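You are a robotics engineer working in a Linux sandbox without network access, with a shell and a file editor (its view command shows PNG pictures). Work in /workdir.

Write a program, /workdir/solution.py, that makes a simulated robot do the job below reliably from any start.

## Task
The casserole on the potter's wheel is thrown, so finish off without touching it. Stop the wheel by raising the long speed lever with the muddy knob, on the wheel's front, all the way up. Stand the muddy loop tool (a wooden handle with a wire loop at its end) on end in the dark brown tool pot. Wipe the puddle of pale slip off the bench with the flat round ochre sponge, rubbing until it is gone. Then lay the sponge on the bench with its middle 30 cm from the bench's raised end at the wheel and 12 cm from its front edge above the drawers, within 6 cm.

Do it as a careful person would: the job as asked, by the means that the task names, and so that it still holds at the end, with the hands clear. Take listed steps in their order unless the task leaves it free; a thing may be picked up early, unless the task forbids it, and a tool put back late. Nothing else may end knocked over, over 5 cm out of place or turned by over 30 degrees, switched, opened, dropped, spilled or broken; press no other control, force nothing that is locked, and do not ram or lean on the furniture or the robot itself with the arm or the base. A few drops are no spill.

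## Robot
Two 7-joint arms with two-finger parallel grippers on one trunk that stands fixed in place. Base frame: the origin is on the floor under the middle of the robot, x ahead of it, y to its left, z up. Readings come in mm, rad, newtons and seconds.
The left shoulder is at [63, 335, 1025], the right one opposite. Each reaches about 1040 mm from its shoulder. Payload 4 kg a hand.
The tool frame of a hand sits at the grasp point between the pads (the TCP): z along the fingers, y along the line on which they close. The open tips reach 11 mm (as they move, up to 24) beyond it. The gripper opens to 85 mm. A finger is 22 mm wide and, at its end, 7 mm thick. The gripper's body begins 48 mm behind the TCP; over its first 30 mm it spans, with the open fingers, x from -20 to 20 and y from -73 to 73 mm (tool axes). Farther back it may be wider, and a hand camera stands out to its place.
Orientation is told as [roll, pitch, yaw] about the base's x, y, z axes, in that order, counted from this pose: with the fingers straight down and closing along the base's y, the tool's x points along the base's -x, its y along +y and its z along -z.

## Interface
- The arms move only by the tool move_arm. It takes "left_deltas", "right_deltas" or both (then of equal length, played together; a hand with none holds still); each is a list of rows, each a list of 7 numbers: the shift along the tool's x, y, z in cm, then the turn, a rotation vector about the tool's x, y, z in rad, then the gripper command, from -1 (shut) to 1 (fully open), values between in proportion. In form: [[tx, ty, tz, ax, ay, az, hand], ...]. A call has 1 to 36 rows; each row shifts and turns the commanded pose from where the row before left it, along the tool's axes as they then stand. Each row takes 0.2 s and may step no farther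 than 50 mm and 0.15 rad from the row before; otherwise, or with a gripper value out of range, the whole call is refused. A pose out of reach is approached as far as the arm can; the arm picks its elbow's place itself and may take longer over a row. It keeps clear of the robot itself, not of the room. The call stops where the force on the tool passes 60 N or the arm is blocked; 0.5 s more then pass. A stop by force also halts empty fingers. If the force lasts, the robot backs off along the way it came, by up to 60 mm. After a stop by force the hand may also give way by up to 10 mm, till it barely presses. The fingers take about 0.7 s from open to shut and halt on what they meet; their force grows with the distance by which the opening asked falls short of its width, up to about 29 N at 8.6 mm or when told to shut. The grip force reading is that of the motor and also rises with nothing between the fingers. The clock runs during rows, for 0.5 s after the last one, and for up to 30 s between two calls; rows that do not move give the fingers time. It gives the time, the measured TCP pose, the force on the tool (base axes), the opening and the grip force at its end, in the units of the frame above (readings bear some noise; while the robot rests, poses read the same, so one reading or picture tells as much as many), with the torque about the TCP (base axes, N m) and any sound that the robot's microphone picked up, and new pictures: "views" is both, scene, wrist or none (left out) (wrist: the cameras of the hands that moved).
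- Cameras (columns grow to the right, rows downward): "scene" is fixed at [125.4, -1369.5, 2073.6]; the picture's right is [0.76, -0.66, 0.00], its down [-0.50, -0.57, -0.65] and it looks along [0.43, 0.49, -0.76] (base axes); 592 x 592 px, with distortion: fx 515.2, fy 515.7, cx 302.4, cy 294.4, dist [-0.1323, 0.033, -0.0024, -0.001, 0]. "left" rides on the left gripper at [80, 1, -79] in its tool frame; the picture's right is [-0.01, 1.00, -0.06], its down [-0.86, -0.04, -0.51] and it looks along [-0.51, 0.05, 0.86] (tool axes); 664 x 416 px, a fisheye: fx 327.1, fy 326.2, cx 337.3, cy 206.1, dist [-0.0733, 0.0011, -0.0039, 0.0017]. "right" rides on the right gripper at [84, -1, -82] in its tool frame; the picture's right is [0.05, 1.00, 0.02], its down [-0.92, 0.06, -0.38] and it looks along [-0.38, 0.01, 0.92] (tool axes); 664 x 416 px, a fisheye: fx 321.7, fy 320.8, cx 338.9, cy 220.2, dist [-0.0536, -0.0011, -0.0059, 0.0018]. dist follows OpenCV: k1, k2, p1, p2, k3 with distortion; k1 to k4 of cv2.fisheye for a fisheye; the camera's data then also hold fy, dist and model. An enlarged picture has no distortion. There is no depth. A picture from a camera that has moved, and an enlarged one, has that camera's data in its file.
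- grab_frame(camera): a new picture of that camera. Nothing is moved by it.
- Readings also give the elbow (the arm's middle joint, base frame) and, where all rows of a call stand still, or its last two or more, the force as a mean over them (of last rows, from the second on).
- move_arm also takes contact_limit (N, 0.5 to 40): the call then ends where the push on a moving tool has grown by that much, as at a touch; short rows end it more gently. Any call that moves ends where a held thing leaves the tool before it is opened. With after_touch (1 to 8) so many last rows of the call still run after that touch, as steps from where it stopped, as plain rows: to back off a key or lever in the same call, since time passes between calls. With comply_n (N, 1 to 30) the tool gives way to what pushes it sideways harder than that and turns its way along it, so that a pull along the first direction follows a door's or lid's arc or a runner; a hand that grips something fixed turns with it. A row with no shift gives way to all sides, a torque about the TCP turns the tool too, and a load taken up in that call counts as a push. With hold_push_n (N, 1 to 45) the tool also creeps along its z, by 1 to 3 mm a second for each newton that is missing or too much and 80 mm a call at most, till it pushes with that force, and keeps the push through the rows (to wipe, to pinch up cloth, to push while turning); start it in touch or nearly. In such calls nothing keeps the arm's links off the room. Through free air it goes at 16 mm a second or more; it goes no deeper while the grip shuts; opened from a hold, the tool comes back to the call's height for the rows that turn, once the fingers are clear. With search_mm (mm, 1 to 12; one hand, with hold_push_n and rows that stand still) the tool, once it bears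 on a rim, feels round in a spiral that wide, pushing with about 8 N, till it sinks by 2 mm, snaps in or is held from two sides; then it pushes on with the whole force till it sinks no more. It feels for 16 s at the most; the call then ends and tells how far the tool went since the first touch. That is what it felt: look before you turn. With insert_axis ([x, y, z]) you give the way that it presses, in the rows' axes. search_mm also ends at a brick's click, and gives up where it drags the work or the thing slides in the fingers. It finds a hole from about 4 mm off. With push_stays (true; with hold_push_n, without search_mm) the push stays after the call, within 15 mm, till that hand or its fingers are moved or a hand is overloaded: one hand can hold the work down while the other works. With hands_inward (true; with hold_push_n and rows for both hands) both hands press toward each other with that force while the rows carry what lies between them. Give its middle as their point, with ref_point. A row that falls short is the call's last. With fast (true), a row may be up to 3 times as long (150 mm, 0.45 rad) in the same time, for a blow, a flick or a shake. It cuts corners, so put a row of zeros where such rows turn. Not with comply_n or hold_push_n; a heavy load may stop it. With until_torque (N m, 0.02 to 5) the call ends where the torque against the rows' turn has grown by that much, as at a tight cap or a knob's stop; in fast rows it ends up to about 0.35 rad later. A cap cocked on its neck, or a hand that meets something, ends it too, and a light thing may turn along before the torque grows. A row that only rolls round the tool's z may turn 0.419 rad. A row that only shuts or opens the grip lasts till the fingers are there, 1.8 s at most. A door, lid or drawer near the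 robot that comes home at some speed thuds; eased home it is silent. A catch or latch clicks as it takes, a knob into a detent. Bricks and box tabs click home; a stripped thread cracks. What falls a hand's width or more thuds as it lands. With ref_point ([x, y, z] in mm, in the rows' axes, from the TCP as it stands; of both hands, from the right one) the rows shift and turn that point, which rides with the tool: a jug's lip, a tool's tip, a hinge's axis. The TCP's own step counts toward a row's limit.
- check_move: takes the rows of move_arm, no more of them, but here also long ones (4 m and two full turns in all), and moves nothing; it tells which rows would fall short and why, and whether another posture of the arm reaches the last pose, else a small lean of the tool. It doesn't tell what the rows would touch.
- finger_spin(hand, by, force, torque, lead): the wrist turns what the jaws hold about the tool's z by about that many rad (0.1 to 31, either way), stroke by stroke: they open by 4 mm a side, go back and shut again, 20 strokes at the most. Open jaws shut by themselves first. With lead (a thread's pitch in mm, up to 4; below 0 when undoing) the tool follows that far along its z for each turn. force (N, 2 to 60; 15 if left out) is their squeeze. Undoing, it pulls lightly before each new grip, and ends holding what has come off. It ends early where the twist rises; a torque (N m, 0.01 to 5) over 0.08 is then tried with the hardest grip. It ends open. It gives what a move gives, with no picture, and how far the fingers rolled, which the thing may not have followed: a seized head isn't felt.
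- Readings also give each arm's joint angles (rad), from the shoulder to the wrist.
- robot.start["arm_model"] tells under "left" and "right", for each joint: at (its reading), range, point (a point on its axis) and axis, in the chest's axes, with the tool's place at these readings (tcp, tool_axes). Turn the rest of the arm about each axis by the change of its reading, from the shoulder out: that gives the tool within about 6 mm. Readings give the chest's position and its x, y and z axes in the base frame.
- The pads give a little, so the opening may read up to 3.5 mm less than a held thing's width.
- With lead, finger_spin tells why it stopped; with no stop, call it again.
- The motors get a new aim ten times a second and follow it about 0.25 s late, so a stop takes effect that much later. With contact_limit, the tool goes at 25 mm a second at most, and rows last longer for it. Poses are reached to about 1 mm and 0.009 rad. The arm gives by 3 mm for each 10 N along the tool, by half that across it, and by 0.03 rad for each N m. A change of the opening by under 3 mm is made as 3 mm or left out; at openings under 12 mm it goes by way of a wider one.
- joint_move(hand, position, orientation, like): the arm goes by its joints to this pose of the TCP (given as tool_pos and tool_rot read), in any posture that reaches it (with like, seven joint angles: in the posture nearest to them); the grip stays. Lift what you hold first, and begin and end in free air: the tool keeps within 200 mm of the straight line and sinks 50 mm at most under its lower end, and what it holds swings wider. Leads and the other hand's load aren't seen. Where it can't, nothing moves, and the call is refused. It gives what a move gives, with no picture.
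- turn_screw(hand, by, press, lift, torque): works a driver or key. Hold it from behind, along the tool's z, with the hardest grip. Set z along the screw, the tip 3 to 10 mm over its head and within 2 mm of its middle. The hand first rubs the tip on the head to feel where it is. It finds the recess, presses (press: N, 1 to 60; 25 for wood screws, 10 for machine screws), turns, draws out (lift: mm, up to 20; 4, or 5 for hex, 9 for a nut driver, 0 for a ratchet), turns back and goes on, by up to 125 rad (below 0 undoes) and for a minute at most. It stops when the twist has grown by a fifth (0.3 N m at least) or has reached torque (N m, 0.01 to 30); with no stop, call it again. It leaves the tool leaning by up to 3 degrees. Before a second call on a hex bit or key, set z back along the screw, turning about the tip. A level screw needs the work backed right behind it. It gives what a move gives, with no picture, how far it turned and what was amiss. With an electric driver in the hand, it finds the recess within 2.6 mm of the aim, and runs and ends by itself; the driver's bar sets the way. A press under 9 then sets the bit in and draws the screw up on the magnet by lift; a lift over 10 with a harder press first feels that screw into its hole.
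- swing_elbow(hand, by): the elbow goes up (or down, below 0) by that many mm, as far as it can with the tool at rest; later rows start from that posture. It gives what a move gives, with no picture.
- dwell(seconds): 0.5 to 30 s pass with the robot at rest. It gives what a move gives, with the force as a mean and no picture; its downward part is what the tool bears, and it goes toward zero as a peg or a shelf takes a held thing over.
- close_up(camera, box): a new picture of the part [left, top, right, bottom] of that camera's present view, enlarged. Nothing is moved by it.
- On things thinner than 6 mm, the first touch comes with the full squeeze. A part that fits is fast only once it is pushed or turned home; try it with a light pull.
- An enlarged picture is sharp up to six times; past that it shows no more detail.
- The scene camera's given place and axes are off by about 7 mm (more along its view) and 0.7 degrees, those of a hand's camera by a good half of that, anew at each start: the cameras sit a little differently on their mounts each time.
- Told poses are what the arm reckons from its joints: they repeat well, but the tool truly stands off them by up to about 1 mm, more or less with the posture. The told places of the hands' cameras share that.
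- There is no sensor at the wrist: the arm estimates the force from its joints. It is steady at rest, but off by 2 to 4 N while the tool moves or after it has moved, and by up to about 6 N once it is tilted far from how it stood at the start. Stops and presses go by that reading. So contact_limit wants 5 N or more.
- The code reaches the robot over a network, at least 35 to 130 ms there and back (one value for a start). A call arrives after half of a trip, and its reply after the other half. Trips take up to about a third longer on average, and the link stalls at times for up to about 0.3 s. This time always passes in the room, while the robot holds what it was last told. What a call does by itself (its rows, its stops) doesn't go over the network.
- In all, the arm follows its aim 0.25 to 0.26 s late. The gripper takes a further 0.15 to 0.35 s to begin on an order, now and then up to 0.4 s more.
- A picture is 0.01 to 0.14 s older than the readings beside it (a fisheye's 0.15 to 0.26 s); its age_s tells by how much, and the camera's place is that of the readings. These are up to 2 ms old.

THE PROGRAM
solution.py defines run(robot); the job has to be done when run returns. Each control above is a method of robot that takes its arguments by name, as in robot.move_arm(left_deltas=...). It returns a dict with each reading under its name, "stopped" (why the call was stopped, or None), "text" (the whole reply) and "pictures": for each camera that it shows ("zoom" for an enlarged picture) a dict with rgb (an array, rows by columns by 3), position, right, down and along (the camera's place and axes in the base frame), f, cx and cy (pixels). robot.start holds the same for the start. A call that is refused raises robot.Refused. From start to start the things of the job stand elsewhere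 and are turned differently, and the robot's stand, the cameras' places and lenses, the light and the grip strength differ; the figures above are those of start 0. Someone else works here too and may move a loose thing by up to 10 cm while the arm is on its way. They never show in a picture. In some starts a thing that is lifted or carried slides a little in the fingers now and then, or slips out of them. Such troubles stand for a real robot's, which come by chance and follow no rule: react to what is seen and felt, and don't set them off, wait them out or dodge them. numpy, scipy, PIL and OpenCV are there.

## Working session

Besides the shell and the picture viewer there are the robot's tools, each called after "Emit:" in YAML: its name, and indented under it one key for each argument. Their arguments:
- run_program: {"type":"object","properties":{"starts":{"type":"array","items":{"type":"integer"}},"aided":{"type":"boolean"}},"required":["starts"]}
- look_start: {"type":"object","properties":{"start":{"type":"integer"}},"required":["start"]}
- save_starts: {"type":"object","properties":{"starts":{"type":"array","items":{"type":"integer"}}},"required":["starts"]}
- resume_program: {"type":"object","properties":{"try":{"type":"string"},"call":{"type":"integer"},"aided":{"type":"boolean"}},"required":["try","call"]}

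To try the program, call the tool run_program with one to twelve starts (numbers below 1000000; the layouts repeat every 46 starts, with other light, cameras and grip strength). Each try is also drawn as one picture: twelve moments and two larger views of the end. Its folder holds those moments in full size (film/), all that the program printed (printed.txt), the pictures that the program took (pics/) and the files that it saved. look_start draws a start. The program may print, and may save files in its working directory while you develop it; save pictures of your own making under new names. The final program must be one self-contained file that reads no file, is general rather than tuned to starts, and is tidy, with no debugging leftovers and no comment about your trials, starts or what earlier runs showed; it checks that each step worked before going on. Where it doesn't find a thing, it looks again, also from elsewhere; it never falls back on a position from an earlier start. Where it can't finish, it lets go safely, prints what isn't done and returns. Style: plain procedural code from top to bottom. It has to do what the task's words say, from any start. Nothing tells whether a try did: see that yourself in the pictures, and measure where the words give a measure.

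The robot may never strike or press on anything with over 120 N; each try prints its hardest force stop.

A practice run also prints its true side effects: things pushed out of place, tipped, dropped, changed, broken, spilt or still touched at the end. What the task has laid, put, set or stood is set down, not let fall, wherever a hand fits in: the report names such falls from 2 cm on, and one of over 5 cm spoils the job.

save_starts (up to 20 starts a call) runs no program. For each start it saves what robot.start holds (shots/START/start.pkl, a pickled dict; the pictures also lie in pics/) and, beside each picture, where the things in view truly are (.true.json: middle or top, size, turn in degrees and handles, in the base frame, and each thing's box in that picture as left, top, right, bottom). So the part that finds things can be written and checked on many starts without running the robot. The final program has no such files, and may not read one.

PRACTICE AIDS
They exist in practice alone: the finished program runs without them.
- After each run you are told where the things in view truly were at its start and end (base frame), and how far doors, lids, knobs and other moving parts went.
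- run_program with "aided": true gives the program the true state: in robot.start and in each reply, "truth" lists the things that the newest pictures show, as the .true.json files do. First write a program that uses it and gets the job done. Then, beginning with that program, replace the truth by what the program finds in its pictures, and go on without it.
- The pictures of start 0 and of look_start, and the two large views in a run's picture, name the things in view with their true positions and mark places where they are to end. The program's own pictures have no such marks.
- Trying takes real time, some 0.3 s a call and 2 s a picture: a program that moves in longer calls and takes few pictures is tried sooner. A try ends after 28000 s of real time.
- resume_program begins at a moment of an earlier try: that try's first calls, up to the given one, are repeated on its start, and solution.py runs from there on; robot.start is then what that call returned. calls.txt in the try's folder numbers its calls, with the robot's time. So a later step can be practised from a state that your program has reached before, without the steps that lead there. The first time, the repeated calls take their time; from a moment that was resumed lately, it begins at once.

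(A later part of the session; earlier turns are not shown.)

```bash
cd /workdir && cat src/a_head.py src/b_move.py
```

```text
"""Finish off at the potter's wheel: stop it, put the loop tool away, wipe the bench.

Lengths are in mm and angles in rad. Once the bench is found, all places are in its frame: the
origin is the front corner of its top at the raised end, x runs from the front edge to the wall,
y along the front edge toward the wheel, z up. A pose is a 4 x 4 matrix. The dict `job` holds
the robot, its last readings and what has been found so far.
"""
from itertools import product

import cv2
import numpy as np
from scipy import ndimage
from scipy.spatial import KDTree
from scipy.spatial.transform import Rotation

HANDS = ("left", "right")
X, Y, Z = np.eye(3)
DEG = np.pi / 180
FINGERS_DOWN = np.diag([-1.0, 1.0, -1.0])
OPEN, AROUND_TOOL, SQUEEZED, NEARLY_SHUT = 85.0, 42.0, 50.0, 14.0
CAMERA = np.array([82.0, 0.0, -82.0])
NO_LOAD = np.zeros((0, 5))
ATTEMPTS = 12
HEADINGS = np.arange(-120, 121, 10) * DEG
PRESSES = np.array([6, 6, 10, 10, 14]) * DEG
FIELD = 61 * DEG
WRIST_TO_TCP, ARM_LENGTH = 310.0, 735.0
REST = np.array([-1.23, 0.0, 0.0, 1.8, -0.68, 1.57, 1.97])

# Sizes of the things.
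ROD_RADIUS, KNOB_RADIUS, KNOB_MIDDLE, KNOB_STRAIGHT = 6.5, 17.0, 190.0, 9.0
LEVER_UP = 32.3 * DEG
TOOL_LENGTH, HANDLE_LENGTH, HANDLE_RADIUS = 130.0, 81.0, 7.5
TOOL_BALLS = np.array([[along, 0, 0, 10, 12] for along in (-28, 20, 50, 80)], float)
POT_RADIUS, POT_WALL, POT_HEIGHT, POT_FLOOR = 47.0, 5.0, 115.0, 10.0
SPONGE_RADIUS, SPONGE_HEIGHT = 43.0, 25.0
SPONGE_GOAL = np.array([120.0, -300.0])

# The build of the work place: it tells where to look and what to keep clear of.
BENCH_HEIGHT = 715.0
LIP_WIDTH, LIP_HEIGHT = 26.0, 7.0
TRAY_FRONT = 258.0
LEVER_MOUNT = np.array([238.0, 143.0, -182.0])
KEEP_OUT = np.array([
    [[0, -2000, -800], [900, 0, 0]],           # bench
    [[-40, -2000, -800], [0, -80, -90]],       # drawer handles
    [[0, -26, 0], [450, 0, 7]],                # raised end
    [[272, -26, 0], [318, 0, 20]],             # clay on the raised end
    [[256, 0, -110], [700, 475, -28]],         # splash tray
    [[272, 0, -800], [700, 465, -100]],        # wheel housing
    [[320, 100, -100], [620, 400, 165]],       # casserole
    [[330, -2000, 0], [900, -268, 95]],        # low things at the back of the bench
    [[405, -268, 0], [900, 0, 40]],
    [[240, -2000, 0], [900, -480, 25]],
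    [[510, -2000, 0], [900, 70, 270]],         # tall things at the wall
], float)
BENCH_CELLS = np.mgrid[3:420, -640:-28, 0:1][..., 0].transpose(1, 2, 0).astype(float)
SWEEP = [(130, -280, 0), (260, -130, 0), (220, -420, 10),      # x, y and slant (degrees) of
         (90, -130, 10), (250, -160, 30), (110, -300, 35),     # looks that cover the bench
         (120, -520, 10)]

# The robot's own body, in the base frame.
TRUNK = np.array([
    [[-100, -100, 0], [100, 100, 700]],        # column
    [[-200, -445, 690], [175, 445, 745]],      # plate
    [[-125, -35, 745], [-55, 35, 1450]],       # neck
    [[-150, -100, 1450], [0, 100, 1700]],      # head
    [[15, -375, 745], [105, -285, 1070]],      # feet of the arms
    [[15, 285, 745], [105, 375, 1070]],
], float)


class Mishap(Exception):
    """An attempt at a step went wrong."""
# ---------------------------------------------------------------- poses

def shift(v):
    T = np.eye(4)
    T[:len(v), 3] = v
    return T


def turn(axis, angle):
    T = np.eye(4)
    T[:3, :3] = Rotation.from_rotvec(axis * angle).as_matrix()
    return T


def apply(T, points):
    return np.asarray(points, float) @ T[:3, :3].T + T[:3, 3]


def norm(v):
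    return np.linalg.norm(v, axis=-1)


def unit(v):
    return v / norm(v)[..., None]


def toward(heading):
    return np.array([np.cos(heading), np.sin(heading)])


def facing(heading, tilt):
    """Fingers leaning from straight down toward the heading, the camera on that side."""
    return turn(Z, heading) @ turn(Y, -tilt) @ turn(X, np.pi)


def tip_reach(width):
    """How far the finger tips reach beyond the TCP at this opening."""
    return np.sqrt(57.15 ** 2 - (width / 2 - 6.2) ** 2) - 33.15


def hand_balls(width):
    """The hand as balls in the tool frame: x, y, z, radius, clearance wanted."""
    tip, half = tip_reach(width), width / 2
    side = np.array([
        [7.5, half + 3.5, tip - 3.5, 3.5, 2], [-7.5, half + 3.5, tip - 3.5, 3.5, 2],
        [0, half + 6, tip - 18, 10, 4], [0, half + 6, tip - 32, 11, 4],
        [0, half + 7, tip - 46, 14, 5], [0, half + 20, tip - 50, 13, 6],
        [0, half / 2 + 38, -55, 14, 8], [0, 57, -78, 14, 8],
        [0, half / 2 + 8, -48, 19, 8], [0, 22, -72, 21, 10], [58, 28, -153, 24, 15]])
    middle = [[0, 0, z, 41, 20] for z in (-125, -160, -200, -245)]
    middle += [[-42, 0, -98, 17, 10], [82, 0, -100, 21, 15], [55, 0, -115, 12, 15]]
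    return np.vstack([side, side * [1, -1, 1, 1, 1], middle])


def lowest_tip(T, width):
    tips = hand_balls(width)
    tips = tips[tips[:, 3] < 4]
    return (apply(T, tips[:, :3])[:, 2] - tips[:, 3]).min()


def tips_at(place, attitude, width, height):
    """The pose with the pads' ends over a place and their lowest corner at this height."""
    T = shift(place) @ attitude @ shift([0, 0, 8 - tip_reach(width)])
    return shift([0, 0, height - lowest_tip(T, width)]) @ T


def raised(T, height):
    """The pose moved straight up to this height, unless it is higher already."""
    return shift([0, 0, max(0.0, height - T[2, 3])]) @ T


# ---------------------------------------------------------------- arm model

def arm_chain(job, hand, q):
    """Tool poses, joint axes and joint points for rows of joint angles."""
    model = job["robot"].start["arm_model"][hand]
    chest = shift(job["now"]["chest position"])
    chest[:3, :3] = np.transpose(job["now"]["chest axes"])
    T = np.tile(np.linalg.inv(job["bench"]) @ chest, (len(q), 1, 1))
    axes, points = [], []
    for axis, point, angle in zip(np.array(model["axis"]), np.array(model["point"]),
                                  (q - model["at"]).T):
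        axes.append(T[:, :3, :3] @ axis)
        points.append(T[:, :3, :3] @ point + T[:, :3, 3])
        joint = np.tile(np.eye(4), (len(q), 1, 1))
        joint[:, :3, :3] = Rotation.from_rotvec(np.outer(angle, axis)).as_matrix()
        joint[:, :3, 3] = point - joint[:, :3, :3] @ point
        T = T @ joint
    tool = shift(model["tcp"])
    tool[:3, :3] = np.transpose(model["tool_axes"])
    return T @ tool, np.stack(axes, 1), np.stack(points, 1)


def pose_gap(A, B):
    """Shift and rotation vector that lead from poses A to poses B."""
    spin = Rotation.from_matrix(B[..., :3, :3] @ np.swapaxes(A[..., :3, :3], -1, -2))
    return B[..., :3, 3] - A[..., :3, 3], spin.as_rotvec()


def between(A, B, part):
    way, spin = pose_gap(A, B)
    T = A.copy()
    T[..., :3, :3] = Rotation.from_rotvec(spin * part).as_matrix() @ A[..., :3, :3]
    T[..., :3, 3] += way * part
    return T


def solve(job, hand, q, goals, rounds):
    """Damped least-squares steps of the joints toward the goal poses."""
    for _ in range(rounds):
        T, axes, points = arm_chain(job, hand, q)
        way, spin = pose_gap(T, goals)
        Jt = np.concatenate([np.cross(axes, T[:, None, :3, 3] - points) / 1000, axes], 2)
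        gap = np.concatenate([way / 1000, spin], 1)[..., None]
        step = (Jt @ np.linalg.solve(np.swapaxes(Jt, 1, 2) @ Jt + 2e-4 * np.eye(6), gap))[..., 0]
        q = q + step / np.maximum(1, np.abs(step).max(1, keepdims=True) / 0.6)
    return q


def box_distance(boxes, points):
    beyond = np.maximum(boxes[:, 0] - points[..., None, :], points[..., None, :] - boxes[:, 1])
    return norm(np.maximum(beyond, 0)).min(-1)


def free_space(job, points, berth=0.0):
    """Distance from points to the furniture, the trunk, the sponge and (less a berth) the pot.

    The inside of the pot is free only for a hand that brings the tool.
    """
    free = np.minimum(box_distance(KEEP_OUT, points),
                      box_distance(TRUNK, apply(job["bench"], points)))
    if job["sponge"] is not None:
        out = norm(points[..., :2] - job["sponge"]) - SPONGE_RADIUS
        free = np.minimum(free, np.maximum(out, points[..., 2] - SPONGE_HEIGHT))
    if job["pot"] is not None:
        out = norm(points[..., :2] - job["pot"]) - POT_RADIUS
        if len(job["load"]) and not job["pot_filled"]:
            out = np.maximum(out, -out - POT_WALL)
        top = POT_FLOOR + TOOL_LENGTH if job["pot_filled"] else POT_HEIGHT
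        over = np.maximum(points[..., 2] - top, 0)
        free = np.minimum(free, np.hypot(np.maximum(out, 0), over) - berth)
    return free


def room_around(job, places):
    """How far places on the bench are from its front edge and from the things on it."""
    room = np.minimum(box_distance(KEEP_OUT[1:], np.pad(places, ((0, 0), (0, 1)))), places[:, 0])
    if job["sponge"] is not None:
        room = np.minimum(room, norm(places - job["sponge"]) - SPONGE_RADIUS)
    return np.minimum(room, norm(places - job["pot"]) - POT_RADIUS - 8)


def crowding(job, T, balls, berth=0.0):
    """0 where the hand has the clearance it wants, 1 where it touches."""
    centres = balls[:, :3] @ np.swapaxes(T[..., :3, :3], -1, -2) + T[..., None, :3, 3]
    clearance = free_space(job, centres, berth) - balls[:, 3]
    return np.maximum(0, 1 - (clearance / balls[:, 4]).min(-1))


def limbs(job, hand, q):
    """Tool poses, and six points each along the upper arm, the forearm and the hand."""
    T, _, points = arm_chain(job, hand, q)
    ends = np.concatenate([points[:, 1::2], T[:, None, :3, 3]], 1)
    return T, np.linspace(ends[:, :-1], ends[:, 1:], 6, axis=2).reshape(len(q), -1, 3)


def strain(job, hand, q, balls, goals=None, berth=0.0):
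    """0 for an easy posture, 1 or more at a collision, a joint's end or a missed goal."""
    T, arm = limbs(job, hand, q)
    _, resting = limbs(job, HANDS[1 - HANDS.index(hand)], REST[None])
    apart = norm(arm[:, 6:, None] - resting) - np.repeat([135, 135, 180], 6)
    low, high = np.transpose(job["robot"].start["arm_model"][hand]["range"])
    worst = [crowding(job, T, balls, berth), 1 - apart.min((1, 2)) / 50,
             1 - (free_space(job, arm[:, 6:12]).min(1) - 65) / 50,
             1 - (np.minimum(q - low, high - q).min(1) - 0.05) / 0.3]
    if goals is not None:
        way, spin = pose_gap(T, goals)
        worst.append(norm(way) / 4 + norm(spin) / 0.03 - 0.25)
    return np.max(worst, 0)


def follow(job, hand, q, goals, balls, steps, berth=0.0):
    """Play straight moves through: the last posture, the worst strain, the joints' travel.

    Away from the ends of a move the pot is given a berth, as a fast arm strays from its line.
    """
    start = arm_chain(job, hand, q)[0]
    way, spin = pose_gap(start, goals)
    length = norm(way) + 200 * norm(spin)
    worst = travel = np.zeros(len(q))
    for part in np.arange(1, steps + 1) / steps:
        aim, before = between(start, goals, part), q
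        q = solve(job, hand, q, aim, 3)
        wide = np.minimum(berth, 0.15 * min(part, 1 - part) * length)[:, None]
        worst = np.maximum(worst, strain(job, hand, q, balls, aim, wide))
        travel = travel + np.abs(q - before).max(1)
    whirl = travel / (0.3 + length / 100)
    return q, np.maximum(worst, 2 * whirl - 1.3), travel


def swing(job, hand, q, goals, balls):
    """The same for moves by the joints, which may not stray far from the straight line."""
    first, last = arm_chain(job, hand, q)[0][:, :3, 3], arm_chain(job, hand, goals)[0][:, :3, 3]
    worst = np.zeros(len(q))
    for part in np.arange(1, 11) / 10:
        posture = q + (goals - q) * part
        at = arm_chain(job, hand, posture)[0][:, :3, 3]
        sunk = np.minimum(first[:, 2], last[:, 2]) - at[:, 2]
        astray = norm(first + (last - first) * part - at)
        worst = np.max([worst, strain(job, hand, posture, balls, berth=15), sunk / 20 - 1.2,
                        astray / 50 - 3], 0)
    return goals, worst, np.abs(goals - q).max(1)


def stretch(job, hand, T):
    """Near 0 where the wrist is within easy reach, 1 at arm's length or close to the shoulder."""
    shoulder = arm_chain(job, hand, REST[None])[2][0, 1]
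    far = norm(T[..., :3, 3] - WRIST_TO_TCP * T[..., :3, 2] - shoulder)
    return np.max([((far - 520) / 450) ** 2, 1 - (ARM_LENGTH - 2 - far) / 30, (320 - far) / 55], 0)


def unease(job, hand, T, width):
    """A quick guess at the strain of hand poses, without solving for the joints."""
    return np.maximum(stretch(job, hand, T), crowding(job, T, hand_balls(width)))


def plan(job, hand, routes, costs, width):
    """Ways for this hand to play one of the routes: (cost, hand, route's index, posture).

    The posture is that to swing into by the joints, or None to go there in a straight line.
    """
    balls = hand_balls(width)
    on_the_way = np.vstack([hand_balls(job["width"][hand]), job["load"]])
    rough = unease(job, hand, routes, width).max(1)
    costs = costs + 3 * rough ** 2
    picks = [i for i in np.argsort(costs) if rough[i] < 1][:70]
    if not picks:
        return []
    routes, now = routes[picks], np.tile(job["now"][hand + "_joint angles"], (len(picks), 1))
    ways = []
    for seed in [None, *product((-0.7, 0.0, 0.7), (1.0, -1.0))]:
        if seed is None:
            first, worst, travel = follow(job, hand, now, routes[:, 0], on_the_way, 14, 20)
        else:
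            q = np.tile([0, 0.8, seed[0], 1.5, 0, seed[1], 0], (len(picks), 1))
            q = (solve(job, hand, q, routes[:, 0], 18) + np.pi) % (2 * np.pi) - np.pi
            first, worst, travel = swing(job, hand, now, q, on_the_way)
            worst = np.maximum(worst, strain(job, hand, q, on_the_way, routes[:, 0]))
            lowest = np.minimum(pose(job, hand)[2, 3], routes[:, 0, 2, 3])
            travel = travel + np.where(lowest < 110, 12.0, 1.5)
        q = first
        for leg in range(1, routes.shape[1]):
            q, more, _ = follow(job, hand, q, routes[:, leg], balls, 4)
            worst = np.maximum(worst, more)
        total = costs[picks] + 4 * worst ** 2 + 0.15 * travel + 0.2 * first[:, 2] ** 2
        ways += [(total[k], hand, picks[k], None if seed is None else first[k])
                 for k in np.flatnonzero(worst < 1)]
    return ways


# ---------------------------------------------------------------- moving

def pose(job, hand):
    T, angles = shift(job["now"][hand + "_tool_pos"]), job["now"][hand + "_tool_rot"]
    T[:3, :3] = Rotation.from_euler("xyz", angles).as_matrix() @ FINGERS_DOWN
    return np.linalg.inv(job["bench"]) @ T


def opening(job, hand):
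    return job["now"][hand + "_gripper_width"]


def play(job, hand, rows, **options):
    """Play rows of move_arm; tell why they were stopped, or None."""
    for first in range(0, len(rows), 36):
        part = {hand + "_deltas": np.array(rows[first:first + 36], float).tolist()}
        job["now"] = job["robot"].move_arm(**part, **options)
        if job["now"]["stopped"]:
            return job["now"]["stopped"]
    return None


def move(job, hand, poses, step=40.0, **options):
    """Go through the poses in straight lines, `step` mm a row."""
    rows, last = [], pose(job, hand)
    for goal in poses:
        way, spin = pose_gap(last, goal)
        count, start = int(max(norm(way) / step, norm(spin) / 0.13)) + 1, last
        for k in range(1, count + 1):
            T = between(start, goal, k / count)
            way, spin = pose_gap(np.eye(4), np.linalg.inv(last) @ T)
            rows.append([*way / 10, *spin, 2 * job["width"][hand] / OPEN - 1])
            last = T
    return play(job, hand, rows, **options)


def arrived(job, hand, T):
    way, spin = pose_gap(pose(job, hand), T)
    return norm(way) < 8 and norm(spin) < 0.06


def check_arrival(job, hand, T):
    """Each time that a hand is blocked or falls short again, the other one gains in favour."""
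    if job["now"]["stopped"] or not arrived(job, hand, T):
        why = job["now"]["stopped"] or "the arm fell short"
        if "held thing" not in why:
            job["handicap"][hand] += job["attempt"]
        raise Mishap(why)


def go(job, hand, poses, step=40.0, **options):
    """A move that is to meet nothing and lose nothing."""
    move(job, hand, poses, step, **options)
    check_arrival(job, hand, poses[-1])


def creep(job, hand, poses):
    """The same close to loose things, which may have been moved: slow, and ended by a touch."""
    go(job, hand, poses, 5, contact_limit=15)


def set_fingers(job, hand, width):
    job["width"][hand] = width
    play(job, hand, [[0, 0, 0, 0, 0, 0, 2 * width / OPEN - 1]] * 2)


def ease_fingers(job, hand, width):
    """Change the opening bit by bit, and move the hand so that the tips keep their depth."""
    widths = 110 - np.geomspace(110 - job["width"][hand], 110 - width, 6)
    job["width"][hand] = width
    rows = []
    for before, after in zip(widths, widths[1:]):
        order = min(1.0, 2 * after / OPEN - 1)
        rows += [[0, 0, 0, 0, 0, 0, order],
                 [0, 0, (tip_reach(before) - tip_reach(after)) / 10, 0, 0, 0, order]]
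    play(job, hand, rows)


def swing_to(job, hand, T, posture):
    T = job["bench"] @ T
    angles = Rotation.from_matrix(T[:3, :3] @ FINGERS_DOWN).as_euler("xyz")
    job["now"] = job["robot"].joint_move(hand=hand, position=T[:3, 3].tolist(),
                                         orientation=angles.tolist(),
                                         like=[float(a) for a in posture])


def rest(job, hand):
    """Bring an arm up beside the trunk, from where its camera looks over the work place."""
    T = arm_chain(job, hand, REST[None])[0][0]
    if job["busy"] == hand:
        job["busy"] = None
        move(job, hand, [raised(pose(job, hand), 220)])
    for _ in range(3):
        try:
            swing_to(job, hand, T, REST)
            break
        except job["robot"].Refused:
            here = pose(job, hand)
            move(job, hand, [raised(between(here, T, 0.4), min(T[2, 3], here[2, 3] + 200))])


def rank_ways(job, routes, costs, width):
    """The ways of both hands to play one of the routes, the cheapest first.

    The costs are one list for both hands or a list for each. With every failed attempt they are
    stirred a little more, so that another way gets its turn.
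    """
    ways = []
    stir = np.random.default_rng(job["attempt"]).random((len(HANDS), len(routes)))
    for hand, own in zip(HANDS, costs + 0.25 * max(0, job["attempt"] - 1) * stir):
        if len(job["load"]) and hand != job["busy"]:
            continue
        change = 0.0 if job["busy"] in (hand, None) else 0.4
        across = apply(job["bench"], routes[0, -1, :3, 3])[1] * (1 if hand == "right" else -1)
        own = own + change + max(0, across) / 400 + job["handicap"][hand]
        ways += plan(job, hand, routes, own, width)
    return sorted(ways, key=lambda way: way[0])


def approach(job, what, routes, costs, width):
    """Choose a hand and one of the routes, and go to its first pose: (hand, route's index)."""
    routes = np.array(routes)
    ways = rank_ways(job, routes, costs, width)
    for height in (110, 190):
        if not ways and job["busy"] and pose(job, job["busy"])[2, 3] < height:
            go(job, job["busy"], [raised(pose(job, job["busy"]), height)], 25)
            print("   raised to", height)  #dbg
            ways = rank_ways(job, routes, costs, width)
    if not ways and routes[:, 0, 2, 3].max() < 190:
        from_above = [[raised(route[0], 200), *route] for route in routes]
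        hand, index = approach(job, what, from_above, costs, width)
        print("   from above")  #dbg
        go(job, hand, routes[index, :1], 25)
        return hand, index
    for _, hand, index, posture in ways[:12]:
        if job["busy"] not in (hand, None):
            rest(job, job["busy"])
        job["busy"] = hand
        try:
            if posture is None:
                move(job, hand, [routes[index, 0]])
            else:
                swing_to(job, hand, routes[index, 0], posture)
        except job["robot"].Refused:
            continue
        check_arrival(job, hand, routes[index, 0])
        print("   approach", what, hand, "swing" if posture is not None else "", "%.1f" % _)  #dbg
        return hand, index
    raise Mishap("no arm reaches " + what)
```

```bash
cd /workdir && cat src/c_see.py
```

```text
# ---------------------------------------------------------------- pictures

def to_pixels(view, points):
    """Column and row at which a camera sees points of the base frame."""
    q = (points - view["position"]) @ np.transpose([view["right"], view["down"], view["along"]])
    off = norm(q[..., :2]) + 1e-9
    angle = np.arctan2(off, q[..., 2])
    out, terms = angle, list(view.get("dist", []))
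    if view.get("model") != "fisheye":
        out, terms = np.tan(np.minimum(angle, FIELD)), terms[:2]
    out = out * np.polyval(terms[::-1] + [1], out ** 2)
    focal = np.array([view["f"], view.get("fy", view["f"])])
    pixels = q[..., :2] * (out / off)[..., None] * focal + [view["cx"], view["cy"]]
    return np.where(angle[..., None] < FIELD, pixels, -1000.0)


def blank(view, points):
    """Mark as unseen (NaN) what lies behind a body with these corners in the base frame."""
    outline = to_pixels(view, points)
    outline = outline[outline[..., 0] != -1000].clip(-9999, 9999).astype(np.int32)
    if len(outline):
        cv2.fillConvexPoly(view["colours"], cv2.convexHull(outline), (np.nan,) * 3)


def make_view(job, shot, camera):
    """A picture that is blank where the camera's own hand or its load hide the room."""
    view = dict(shot, shot=shot, camera=camera, colours=shot["rgb"].astype(np.float32))
    if camera in HANDS:
        T = job["bench"] @ pose(job, camera)
        view["position"] = shot["position"] + T[:3, :3] @ job["camera_error"][camera]
        load = job["load"] if camera == job["busy"] else NO_LOAD
        balls = np.vstack([hand_balls(opening(job, camera)), load])
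        for ball in balls[balls[:, 2] > -80]:
            blank(view, apply(T, ball[:3]) + (ball[3] + 2) * unit(grid(*[[-3, -1, 1, 3]] * 3)))
    return view


def without(job, view, *things):
    """The view with these round things blanked out, as far as their places are known."""
    sizes = {"pot": (POT_RADIUS, POT_HEIGHT), "sponge": (SPONGE_RADIUS, SPONGE_HEIGHT)}
    view = dict(view, colours=view["colours"].copy())
    for thing in things:
        if job[thing] is not None:
            radius, height = sizes[thing]
            foot = [*job[thing], 0] + (radius + 1) * circle(24)
            blank(view, apply(job["bench"], [foot, foot + height * Z]))
    return view


def picture(job, camera):
    """A new view, taken once the arm has settled: pictures are older than their readings."""
    job["now"] = job["robot"].dwell(seconds=0.5)
    return make_view(job, job["robot"].grab_frame(camera=camera)["pictures"][camera], camera)


def close_up(job, view, place, radius):
    """An enlarged picture of a place in the camera's present view."""
    rim = to_pixels(view, apply(job["bench"], place + radius * circle(16)))
    rim = np.clip(rim[rim[:, 0] > -1000], 0, np.array(view["rgb"].shape[1::-1]) - 1)
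    if len(rim) == 0 or np.ptp(rim, axis=0).min() < 20:
        return view
    box = [int(side) for side in (*rim.min(0), *rim.max(0))]
    shot = job["robot"].close_up(camera=view["camera"], box=box)["pictures"]["zoom"]
    return make_view(job, shot, view["camera"])


def grid(*axes):
    return np.stack(np.meshgrid(*axes, indexing="ij"), -1).astype(float)


def circle(count):
    angles = np.arange(count) * 2 * np.pi / count
    return np.stack([np.cos(angles), np.sin(angles), 0 * angles], -1)


def sample(job, view, points):
    """The colours that a view shows at points."""
    pixels = to_pixels(view, apply(job["bench"], points)).astype(np.float32)
    colours = cv2.remap(view["colours"], pixels.reshape(len(points), -1, 2), None,
                        cv2.INTER_LINEAR, borderValue=(np.nan,) * 3)
    return colours.reshape(points.shape)


def eye(job, view):
    return apply(np.linalg.inv(job["bench"]), view["position"])


def on_bench(job, view, points, end=-LIP_WIDTH):
    """The same, but blank where the points are not seen against the bench's top."""
    camera = eye(job, view)
    behind = camera + (points - camera) * camera[2] / (camera[2] - points[..., 2:])
    inside = (behind[..., :1] > 3) & (behind[..., 1:2] < end)
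    return np.where(inside, sample(job, view, points), np.nan)


def light(colours):
    return np.log(colours.mean(-1) + 15)


def pallor(colours):
    """High for the bench's top, lower for the reddish floor and for shade."""
    return 2.5 * np.log(colours[..., 1] + 40) - 1.5 * np.log(colours[..., 0] + 40)


def warmth(colours):
    """High for ochre, low for the pale slip."""
    return np.log((colours[..., :2].mean(-1) + 15) / (colours[..., 2] + 15))


def glow(colours):
    """High for the sponge, lower for what is warm but dark."""
    return warmth(colours) + 0.2 * light(colours)


def browner(colours, ground):
    """High for the muddy handle's dark and bright parts on this ground, lit or in shade."""
    brighter = light(colours) - light(ground)
    return warmth(colours) - warmth(ground) + np.maximum(-0.3 * brighter, 1.2 * brighter)


def gloom(colours):
    """High for the dark brown pot."""
    return 0.3 * warmth(colours) - light(colours)


def capped(step, typical):
    """Contrasts squeezed into -1 to 1, so that no single edge prevails; 0 where unseen."""
    return np.nan_to_num(step / (np.abs(step) + typical))


def relaxing(job, strict, lenient):
    """A limit that gives way as attempts at a step keep failing."""
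    return strict + (lenient - strict) * min(1, job["attempt"] / 4)


def climb(score, start, spans, count=7, rounds=4):
    """Search ever finer grids for the parameters with the best score."""
    best, spans = np.array(start, float), np.array(spans, float)
    for _ in range(rounds):
        steps = [np.linspace(-span, span, count if span else 1) for span in spans]
        rows = best + grid(*steps).reshape(-1, len(best))
        best, spans, count = rows[np.argmax(score(rows))], spans * 2 / (count - 1), 7
    return best


def placed(points, lines):
    """The points turned about z and shifted, once for each line (x, y, yaw)."""
    turns = Rotation.from_rotvec(lines * Z).as_matrix()
    return points @ np.swapaxes(turns, 1, 2) + lines[:, None] * (X + Y)


def camera_error(hand, replies):
    """How far a hand's camera sits off its told place, from where it sees the open finger tips."""
    tip, half = tip_reach(OPEN) - 1, OPEN / 2
    edges = [([-10, half, z], -X) for z in tip - np.arange(4, 27, 2)]
    edges += [([10, half + 1.5, z], X) for z in tip - np.arange(4, 27, 4)]
    edges += [([10.5, half + 6.5, z], X) for z in tip - np.arange(2, 12, 2)]
    edges += [([x, half, tip], Z) for x in np.arange(-7, 7.1, 1.4)]
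    edges += [([10.5, half + y, tip], X) for y in np.arange(1, 5.6, 0.6)]
    points, outward = (np.vstack([part, part * [1, -1, 1]]) for part in np.swapaxes(edges, 0, 1))

    def score(errors):
        total = -0.02 * norm(errors) ** 2
        for reply, depth in product(replies, (0.7, 1.8)):
            shot = reply["pictures"][hand]
            view = dict(shot, colours=np.log(shot["rgb"] + np.float32(15)))
            frame = {"bench": pose({"now": reply, "bench": np.eye(4)}, hand)}
            outer, inner = (sample(frame, view, points + side * outward - errors[:, None])
                            for side in (depth, -depth))
            total = total + capped(norm(outer - inner), 0.5).sum(1)
        return total

    return climb(score, [0, 0, 0], [13, 13, 13], 19)


# ---------------------------------------------------------------- finding the bench

def bench_outline():
    """Points on the bench's front edge and raised end, and the ways inward from them."""
    front = [[0, y, 0] for y in np.arange(-700, -39, 20)]
    end = [[x, 0, LIP_HEIGHT] for x in np.arange(10, 231, 10)]
    return np.array(front + end, float), np.array([X] * len(front) + [-Y] * len(end))


def search_bench(job, views):
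    """Where the pale top and the wheel's tray stand out from the floor: a rough frame."""
    cell, reach = 6.0, 130
    xs, ys = np.arange(120, 800, cell), np.arange(-700, 450, cell)
    level = grid(*[c[0] + cell * np.arange(-reach, len(c) + reach) for c in (xs, ys)],
                 [BENCH_HEIGHT])
    slopes = 0
    for view in views:
        colours = sample(dict(job, bench=np.eye(4)), view, level[:, :, 0])
        slope = np.stack(np.gradient(pallor(colours)), -1)
        slope = np.nan_to_num(slope / (norm(slope)[..., None] + 0.1))
        blur = 1.5 if view["camera"] in HANDS else 3.0
        slopes = slopes + blur * cv2.GaussianBlur(slope, (0, 0), blur)
    marks = list(zip(*bench_outline()))
    marks += [([TRAY_FRONT - 25, y, 0], 0.5 * X) for y in range(60, 420, 20)]
    marks += [([0, y, 0], -X) for y in range(30, 170, 20)]      # the edges end at the corner
    marks += [([x, 0, 0], Y) for x in range(-170, -29, 20)]
    points, inward = np.swapaxes(marks, 0, 1)
    found = []
    for yaw in np.arange(-70, 71) * DEG:
        cells = reach + np.round(apply(turn(Z, yaw), points) / cell).astype(int)
        votes = sum(slopes[i:i + len(xs), j:j + len(ys)] @ way[:2].astype(np.float32)
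                    for (i, j, _), way in zip(cells, apply(turn(Z, yaw), inward)))
        i, j = np.unravel_index(np.argmax(votes), votes.shape)
        found.append((votes[i, j], xs[i], ys[j], yaw))
    _, x, y, yaw = max(found)
    return shift([x, y, BENCH_HEIGHT]) @ turn(Z, yaw)


def fit_bench(job, views):
    """Fit the bench's frame to the edges of its top: (frame, share of them that was seen)."""
    points, inward = bench_outline()

    def steps(rows, depth):
        inner, outer = (np.array([pallor(sample(job, view, placed(points + side * inward, rows)))
                                  for view in views]) for side in (depth, -depth))
        return capped(inner - outer, 0.3)

    best = climb(lambda rows: (steps(rows, 6.0) + steps(rows, 2.5)).sum((0, 2)),
                 [0, 0, 0], [30, 30, 3.5 * DEG], 15, 3)
    frame = job["bench"] @ shift(best[:2]) @ turn(Z, best[2])
    return frame, (steps(best[None], 8.0).max(0) > 0.2).mean()


# ---------------------------------------------------------------- finding the lever

def lever_outline(pivots, angles, camera):
    """Points on the outline of rod and knob as a camera there sees it, and the ways outward."""
    axis = np.stack([0 * angles, np.cos(angles), np.sin(angles)], -1)[:, None]
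    sight = unit(pivots[:, None] + KNOB_MIDDLE * axis - camera)
    across = unit(np.cross(axis, sight))
    marks = [(s, ROD_RADIUS, a) for s in range(35, 150, 14) for a in (90, -90)]
    marks += [(KNOB_MIDDLE + KNOB_STRAIGHT, KNOB_RADIUS, a) for a in range(-90, 91, 18)]
    marks += [(KNOB_MIDDLE - KNOB_STRAIGHT, KNOB_RADIUS, side * a)
              for a in range(90, 145, 18) for side in (1, -1)]
    along, radius, around = np.transpose(marks)[..., None]
    outward = np.cos(around * DEG) * np.cross(sight, across) + np.sin(around * DEG) * across
    return pivots[:, None] + along * axis + radius * outward, outward


def find_lever(job, views, pivot, doubt):
    """The pale lever before the dark housing, pivoted within `doubt`: (pivot, angle) or None."""
    def steps(rows, view, depth):
        points, outward = lever_outline(rows[:, :3], rows[:, 3], eye(job, view))
        inner, outer = (pallor(sample(job, view, points + side * outward))
                        for side in (-depth, depth))
        return capped(inner - outer, 0.6)

    def score(rows):
        fit = sum(steps(rows, view, depth).sum(1) for view in views for depth in (1.5, 4.0))
        return fit - (norm(rows[:, :3] - pivot) / 12) ** 2

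    best = climb(score, [*pivot, LEVER_UP / 2], [doubt, doubt, doubt, 0.6 * LEVER_UP], 11, 1)
    for reach in (0.4, 0.2, 0.1):
        best = climb(score, best, reach * np.array([doubt, doubt, doubt, 8 * DEG]), 7, 2)
    if max((steps(best[None], view, 5.0) > 0.25).mean() for view in views) < 0.6:
        return None
    return best[:3], best[3]


# ---------------------------------------------------------------- finding the pot and the sponge

def bench_colour(job, view):
    colours = sample(job, view, grid(range(20, 330, 10), range(-600, -40, 10), [0])).reshape(-1, 3)
    colours = colours[np.isfinite(colours[:, 0])]
    return np.median(colours, 0) if len(colours) else np.full(3, np.nan)


def find_disc(job, view, measure, least, radius, height, share):
    """The level disc whose measure tops its surroundings', and the bench's by `least`, or None."""
    floor = measure(bench_colour(job, view)) + least

    def rings(centres, side):
        return centres[:, None] + (radius + side) * circle(36)

    def steps(centres):
        inner, outer = (measure(on_bench(job, view, rings(centres, side), 0)) for side in (-9, 9))
        in_the_open = box_distance(KEEP_OUT, centres * [1, 1, 0] + 15 * Z) > 0
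        return np.maximum(0, capped(inner - np.fmax(outer, floor), least)) * in_the_open[:, None]

    def edge(centres):
        return sum(capped(measure(sample(job, view, rings(centres, -depth)))
                          - measure(sample(job, view, rings(centres, depth))), least)
                   for depth in (2, 5)).sum(1)

    best = climb(lambda rows: steps(rows).sum(1), [230, -350, height], [230, 330, 0], 100, 1)
    best = climb(edge, best, [9, 9, 0], 7, 3)
    job["dbg"] = (100 * np.sort(steps(best[None])[0])[[3, 14]]).astype(int)  #dbg
    steep = unit(eye(job, view) - best)[2] > 0.45
    return best[:2] if steep and (steps(best[None]) > 0.32).mean() > share else None


def find_pot(job, view, share=0.6):
    return find_disc(job, view, gloom, 0.5, POT_RADIUS - POT_WALL, POT_HEIGHT, share)


def pot_beneath(job, view):
    """Whether the pot's dark mouth shows beside the fingers, as far as they let it."""
    mouth = [*job["pot"], POT_HEIGHT] + (POT_RADIUS - POT_WALL - 3) * circle(120)
    darker = gloom(sample(job, view, mouth)) - gloom(bench_colour(job, view))
    print("  beneath", (darker > 0.6).sum(), (darker < 0.6).sum())  #dbg
    return (darker < 0.6).sum() < 8 + 2.5 * (darker > 0.6).sum()


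def find_sponge(job, view):
    return find_disc(job, without(job, view, "pot"), glow, 0.14, SPONGE_RADIUS, 15.0, 0.6)


# ---------------------------------------------------------------- finding the loop tool

def lying(line):
    """The pose of the tool on the bench: origin in the middle of its handle, x toward the loop."""
    return shift([*line[:2], HANDLE_RADIUS]) @ turn(Z, line[2])


def handle_score(job, view, lines):
    """How well lines (x, y, yaw) match a mottled brown bar with bare bench beside it."""
    points = grid(np.linspace(-33, 33, 12), [-13, -4.5, 0, 4.5, 13], [HANDLE_RADIUS])
    colours = on_bench(job, view, placed(points.reshape(-1, 3), lines))
    colours = colours.reshape(len(lines), -1, 5, 3)
    inside, beside = (colours[:, :, 1:3] + colours[:, :, 2:4]) / 2, colours[:, :, ::4]
    brown = browner(inside[:, :, :, None], beside[:, :, None]).min((2, 3))
    clutter = browner(beside, bench_colour(job, view)).min(2)
    mottle = np.abs(np.diff(light(colours), axis=1)) @ [-1, 0.5, 1, 0.5, -1]
    bar = capped(brown - 2 * np.maximum(0, clutter - 0.35), 0.3).mean(1)
    mottle = capped(mottle, 0.15).mean(1)
    return 0.4 * bar + 0.6 * np.minimum(bar, mottle)


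def align(job, view, line):
    """Shift a line sideways and turn it, till the handle's sides lie along it."""
    def lines(rows):
        return line + rows[:, :1] * lying(line)[:3, 1] + rows[:, 1:] * Z

    def sides(rows, out):
        half = HANDLE_RADIUS + out
        points = grid(range(-32, 33, 4), [-half, half], [HANDLE_RADIUS])
        return on_bench(job, view, placed(points.reshape(-1, 3), lines(rows)))

    def score(rows):
        return sum(capped(browner(sides(rows, -depth), sides(rows, depth)), 0.4)
                   for depth in (2, 4)).sum(1)

    return lines(climb(score, [0, 0], [7, 12 * DEG], 15, 3)[None])[0]


def tool_profile(job, view, line, along):
    """Signs of the tool along a line, from -1 to 1: a brown bar, edges as wide as it, any edges."""
    strip = on_bench(job, view, apply(lying(line), grid(along, range(-26, 27), [0])[:, :, 0]))
    strip = cv2.GaussianBlur(strip, (3, 7), sigmaX=0.8, sigmaY=1.5)
    halves = np.array([strip[:, 26:], strip[:, 26::-1]])
    brown = np.fmin(*browner(halves[:, :, 1:7].mean(2), halves[:, :, 12:15].mean(2)))
    edges = norm(np.diff(np.log(halves + 15), 2, axis=2)) + 0.005
    plain = np.fmin(*edges[..., 14:].mean(2))
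    wide, lined = (np.log(edges[..., span].mean(2).min(0) / plain) for span in np.s_[6:9, :11])
    return np.array([capped(brown - 0.17, 0.1), capped(wide - 0.9, 0.3), capped(lined - 0.5, 0.3)])


def tool_ends(job, view, line):
    """Slide the tool, either way round, along a line to where it fits: (line, whether for sure)."""
    along, tool = np.arange(-100, 150), np.arange(TOOL_LENGTH)
    handle, loop = tool < HANDLE_LENGTH, tool > TOOL_LENGTH - 25
    fits = []
    for turned in (line, line + np.pi * Z):
        brown, wide, lined = tool_profile(job, view, turned, along)
        of_handle = np.correlate(1.5 * brown + wide + lined, handle)
        scores = of_handle + np.correlate(wide, loop) + np.correlate(lined, ~handle)
        best = np.argmax(scores)
        surplus = of_handle - np.correlate(0.8 * (lined != 0), handle)      # of the part in sight
        fits.append((scores[best], surplus[best],
                     turned + (along[best] + HANDLE_LENGTH / 2) * lying(turned)[:3, 0]))
    (reverse, _, _), (score, surplus, line) = sorted(fits, key=lambda fit: fit[0])
    job["dbg"] = "%d %d" % (surplus, score - reverse)  #dbg
    return line, surplus > relaxing(job, 40, 28) and score - reverse > relaxing(job, 15, 6)


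def find_tool(job, view):
    """The loop tool on the bench: x and y of the handle's middle, yaw toward the loop; or None."""
    view, cells = without(job, view, "pot", "sponge"), BENCH_CELLS[::3, ::3] + HANDLE_RADIUS * Z
    colours = on_bench(job, view, cells)
    ridges = [np.fmin(*(browner(colours, np.roll(colours, off, (0, 1))) for off in (way, -way)))
              for way in np.array([[5, 0], [0, 5], [3, 3], [3, -3]])]
    narrow = ndimage.uniform_filter(np.nan_to_num(ridges), (1, 3, 3)).max(0)
    narrow[box_distance(KEEP_OUT[3:], cells) < 25] = -1
    places = cells.reshape(-1, 3)[np.argsort(-narrow, axis=None)[:1000]] * [1, 1, 0]
    lines = np.vstack([places + yaw * Z for yaw in np.arange(0, 180, 6) * DEG])
    scores = handle_score(job, view, lines)
    for _ in range(3):
        if scores.max() < relaxing(job, 0.25, 0.2):
            break
        line = lines[np.argmax(scores)]
        scores[norm(lines[:, :2] - line[:2]) < 50] = 0
        near = without(job, close_up(job, view, line * [1, 1, 0], 130), "pot", "sponge")
        for _ in range(2):
            line, sure = tool_ends(job, near, align(job, near, line))
        if sure:
            return line
    return None


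def tool_stays(job, view, line):
    """Whether the handle, as far as it can be seen, still lies on this line from end to end."""
    view = without(job, view, "pot", "sponge")
    signs = tool_profile(job, view, align(job, view, line), np.arange(-72, 40))
    beyond, _, *handle = signs.reshape(3, 7, -1).mean((0, 2))
    job["dbg"] = (np.array([beyond, *handle]) * 100).astype(int)  #dbg
    return beyond < 0.35 and min(handle) > -0.25


def pot_holds_tool(job, view):
    """Whether the ochre handle shows in the pot's dark mouth."""
    radii = np.sqrt(np.linspace(3 ** 2, 37 ** 2, 20))
    mouth = [*job["pot"], POT_HEIGHT] + radii[:, None, None] * circle(60)
    colours, bench = sample(job, view, mouth), bench_colour(job, view)
    ochre = (light(colours) > light(bench) - 0.9) & (warmth(colours) > warmth(bench) + 0.1)
    print("  ochre in pot %d" % (1000 * ochre.mean()))  #dbg
    return ochre.mean() > 0.035


# ---------------------------------------------------------------- finding the slip

def patches(mask):
    """Each patch of a mask, holes filled, in a box with some room around it: (box, patch)."""
    labels, _ = ndimage.label(mask)
    for label, box in enumerate(ndimage.find_objects(labels), 1):
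        box = tuple(slice(max(0, side.start - 7), side.stop + 7) for side in box)
        if 8 < (labels[box] == label).sum() < 30000:
            yield box, ndimage.binary_fill_holes(labels[box] == label)


def find_slip(job, view):
    """Which of the BENCH_CELLS lie in sharply rimmed patches paler than the bench around them."""
    colours = cv2.GaussianBlur(sample(job, view, BENCH_CELLS), (5, 5), 1)
    bench = bench_colour(job, view)
    warm, bright = warmth(colours) - warmth(bench), light(colours) - light(bench)
    edge = norm(norm(np.stack(np.gradient(np.log(colours + 15), axis=(0, 1)), -1)))
    rim = ndimage.maximum_filter(np.nan_to_num(edge), 7) > 0.015
    masks = [warm + 5 * edge < level for level in np.arange(-0.3, 0.15, 0.015)]
    masks += [ndimage.binary_opening(edge < level, iterations=6) for level in (0.008, 0.012, 0.016)]
    slip = np.zeros(warm.shape, bool)
    for mask in masks:
        for box, patch in patches(mask):
            away, nearest = ndimage.distance_transform_edt(~patch, return_indices=True)
            warmer, brighter = ((shade[box] - shade[box][tuple(nearest)])[(away > 3) & (away < 6)]
                                for shade in (warm, bright))
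            hull = cv2.convexHull(np.argwhere(patch))
            plump = patch.sum() > max(3000, 0.9 * cv2.contourArea(hull))
            if (rim[box][away == 1].mean() > 0.85 and np.median(bright[box][patch]) > -0.4
                    and ((warmer > 0.045) & (brighter > -0.2)).mean() > (0.55 if plump else 0.9)):
                slip[box] |= away < 1.5
    return slip


def find_puddle(job, view):
    """The places (x, y) under the largest patch of slip, or None if that is no puddle."""
    labels, _ = ndimage.label(find_slip(job, view) & (box_distance(KEEP_OUT, BENCH_CELLS + Z) > 0))
    sizes = np.bincount(labels[labels > 0], minlength=1)
    return BENCH_CELLS[labels == np.argmax(sizes), :2] if sizes.max() > 4000 else None


def find_bare_spot(job, view, used):
    """A place near the front edge where nothing lies on the bench, apart from those used."""
    spots = grid([60, 85, 110], range(-480, -79, 20), [0]).reshape(-1, 3)
    around = np.vstack([radius * circle(60) for radius in range(5, 51, 5)])
    colours, bench = sample(job, view, spots[:, None] + around), bench_colour(job, view)
    brown = np.nan_to_num(browner(colours, bench), nan=0.5)
    clutter = (np.abs(brown) ** 3).mean(1) + sum(norm(spots[:, :2] - spot) < 110 for spot in used)
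    touches = np.array([shift(spot + 100 * Z) @ facing(0, 0) for spot in spots])
    far = np.minimum(*(stretch(job, hand, touches) for hand in HANDS))
    print("  clutter", (1000 * np.percentile(clutter, [0, 10, 30, 50])).round(1), far.max())  #dbg
    return spots[np.argmin(clutter + far ** 3 / 2000), :2]
```

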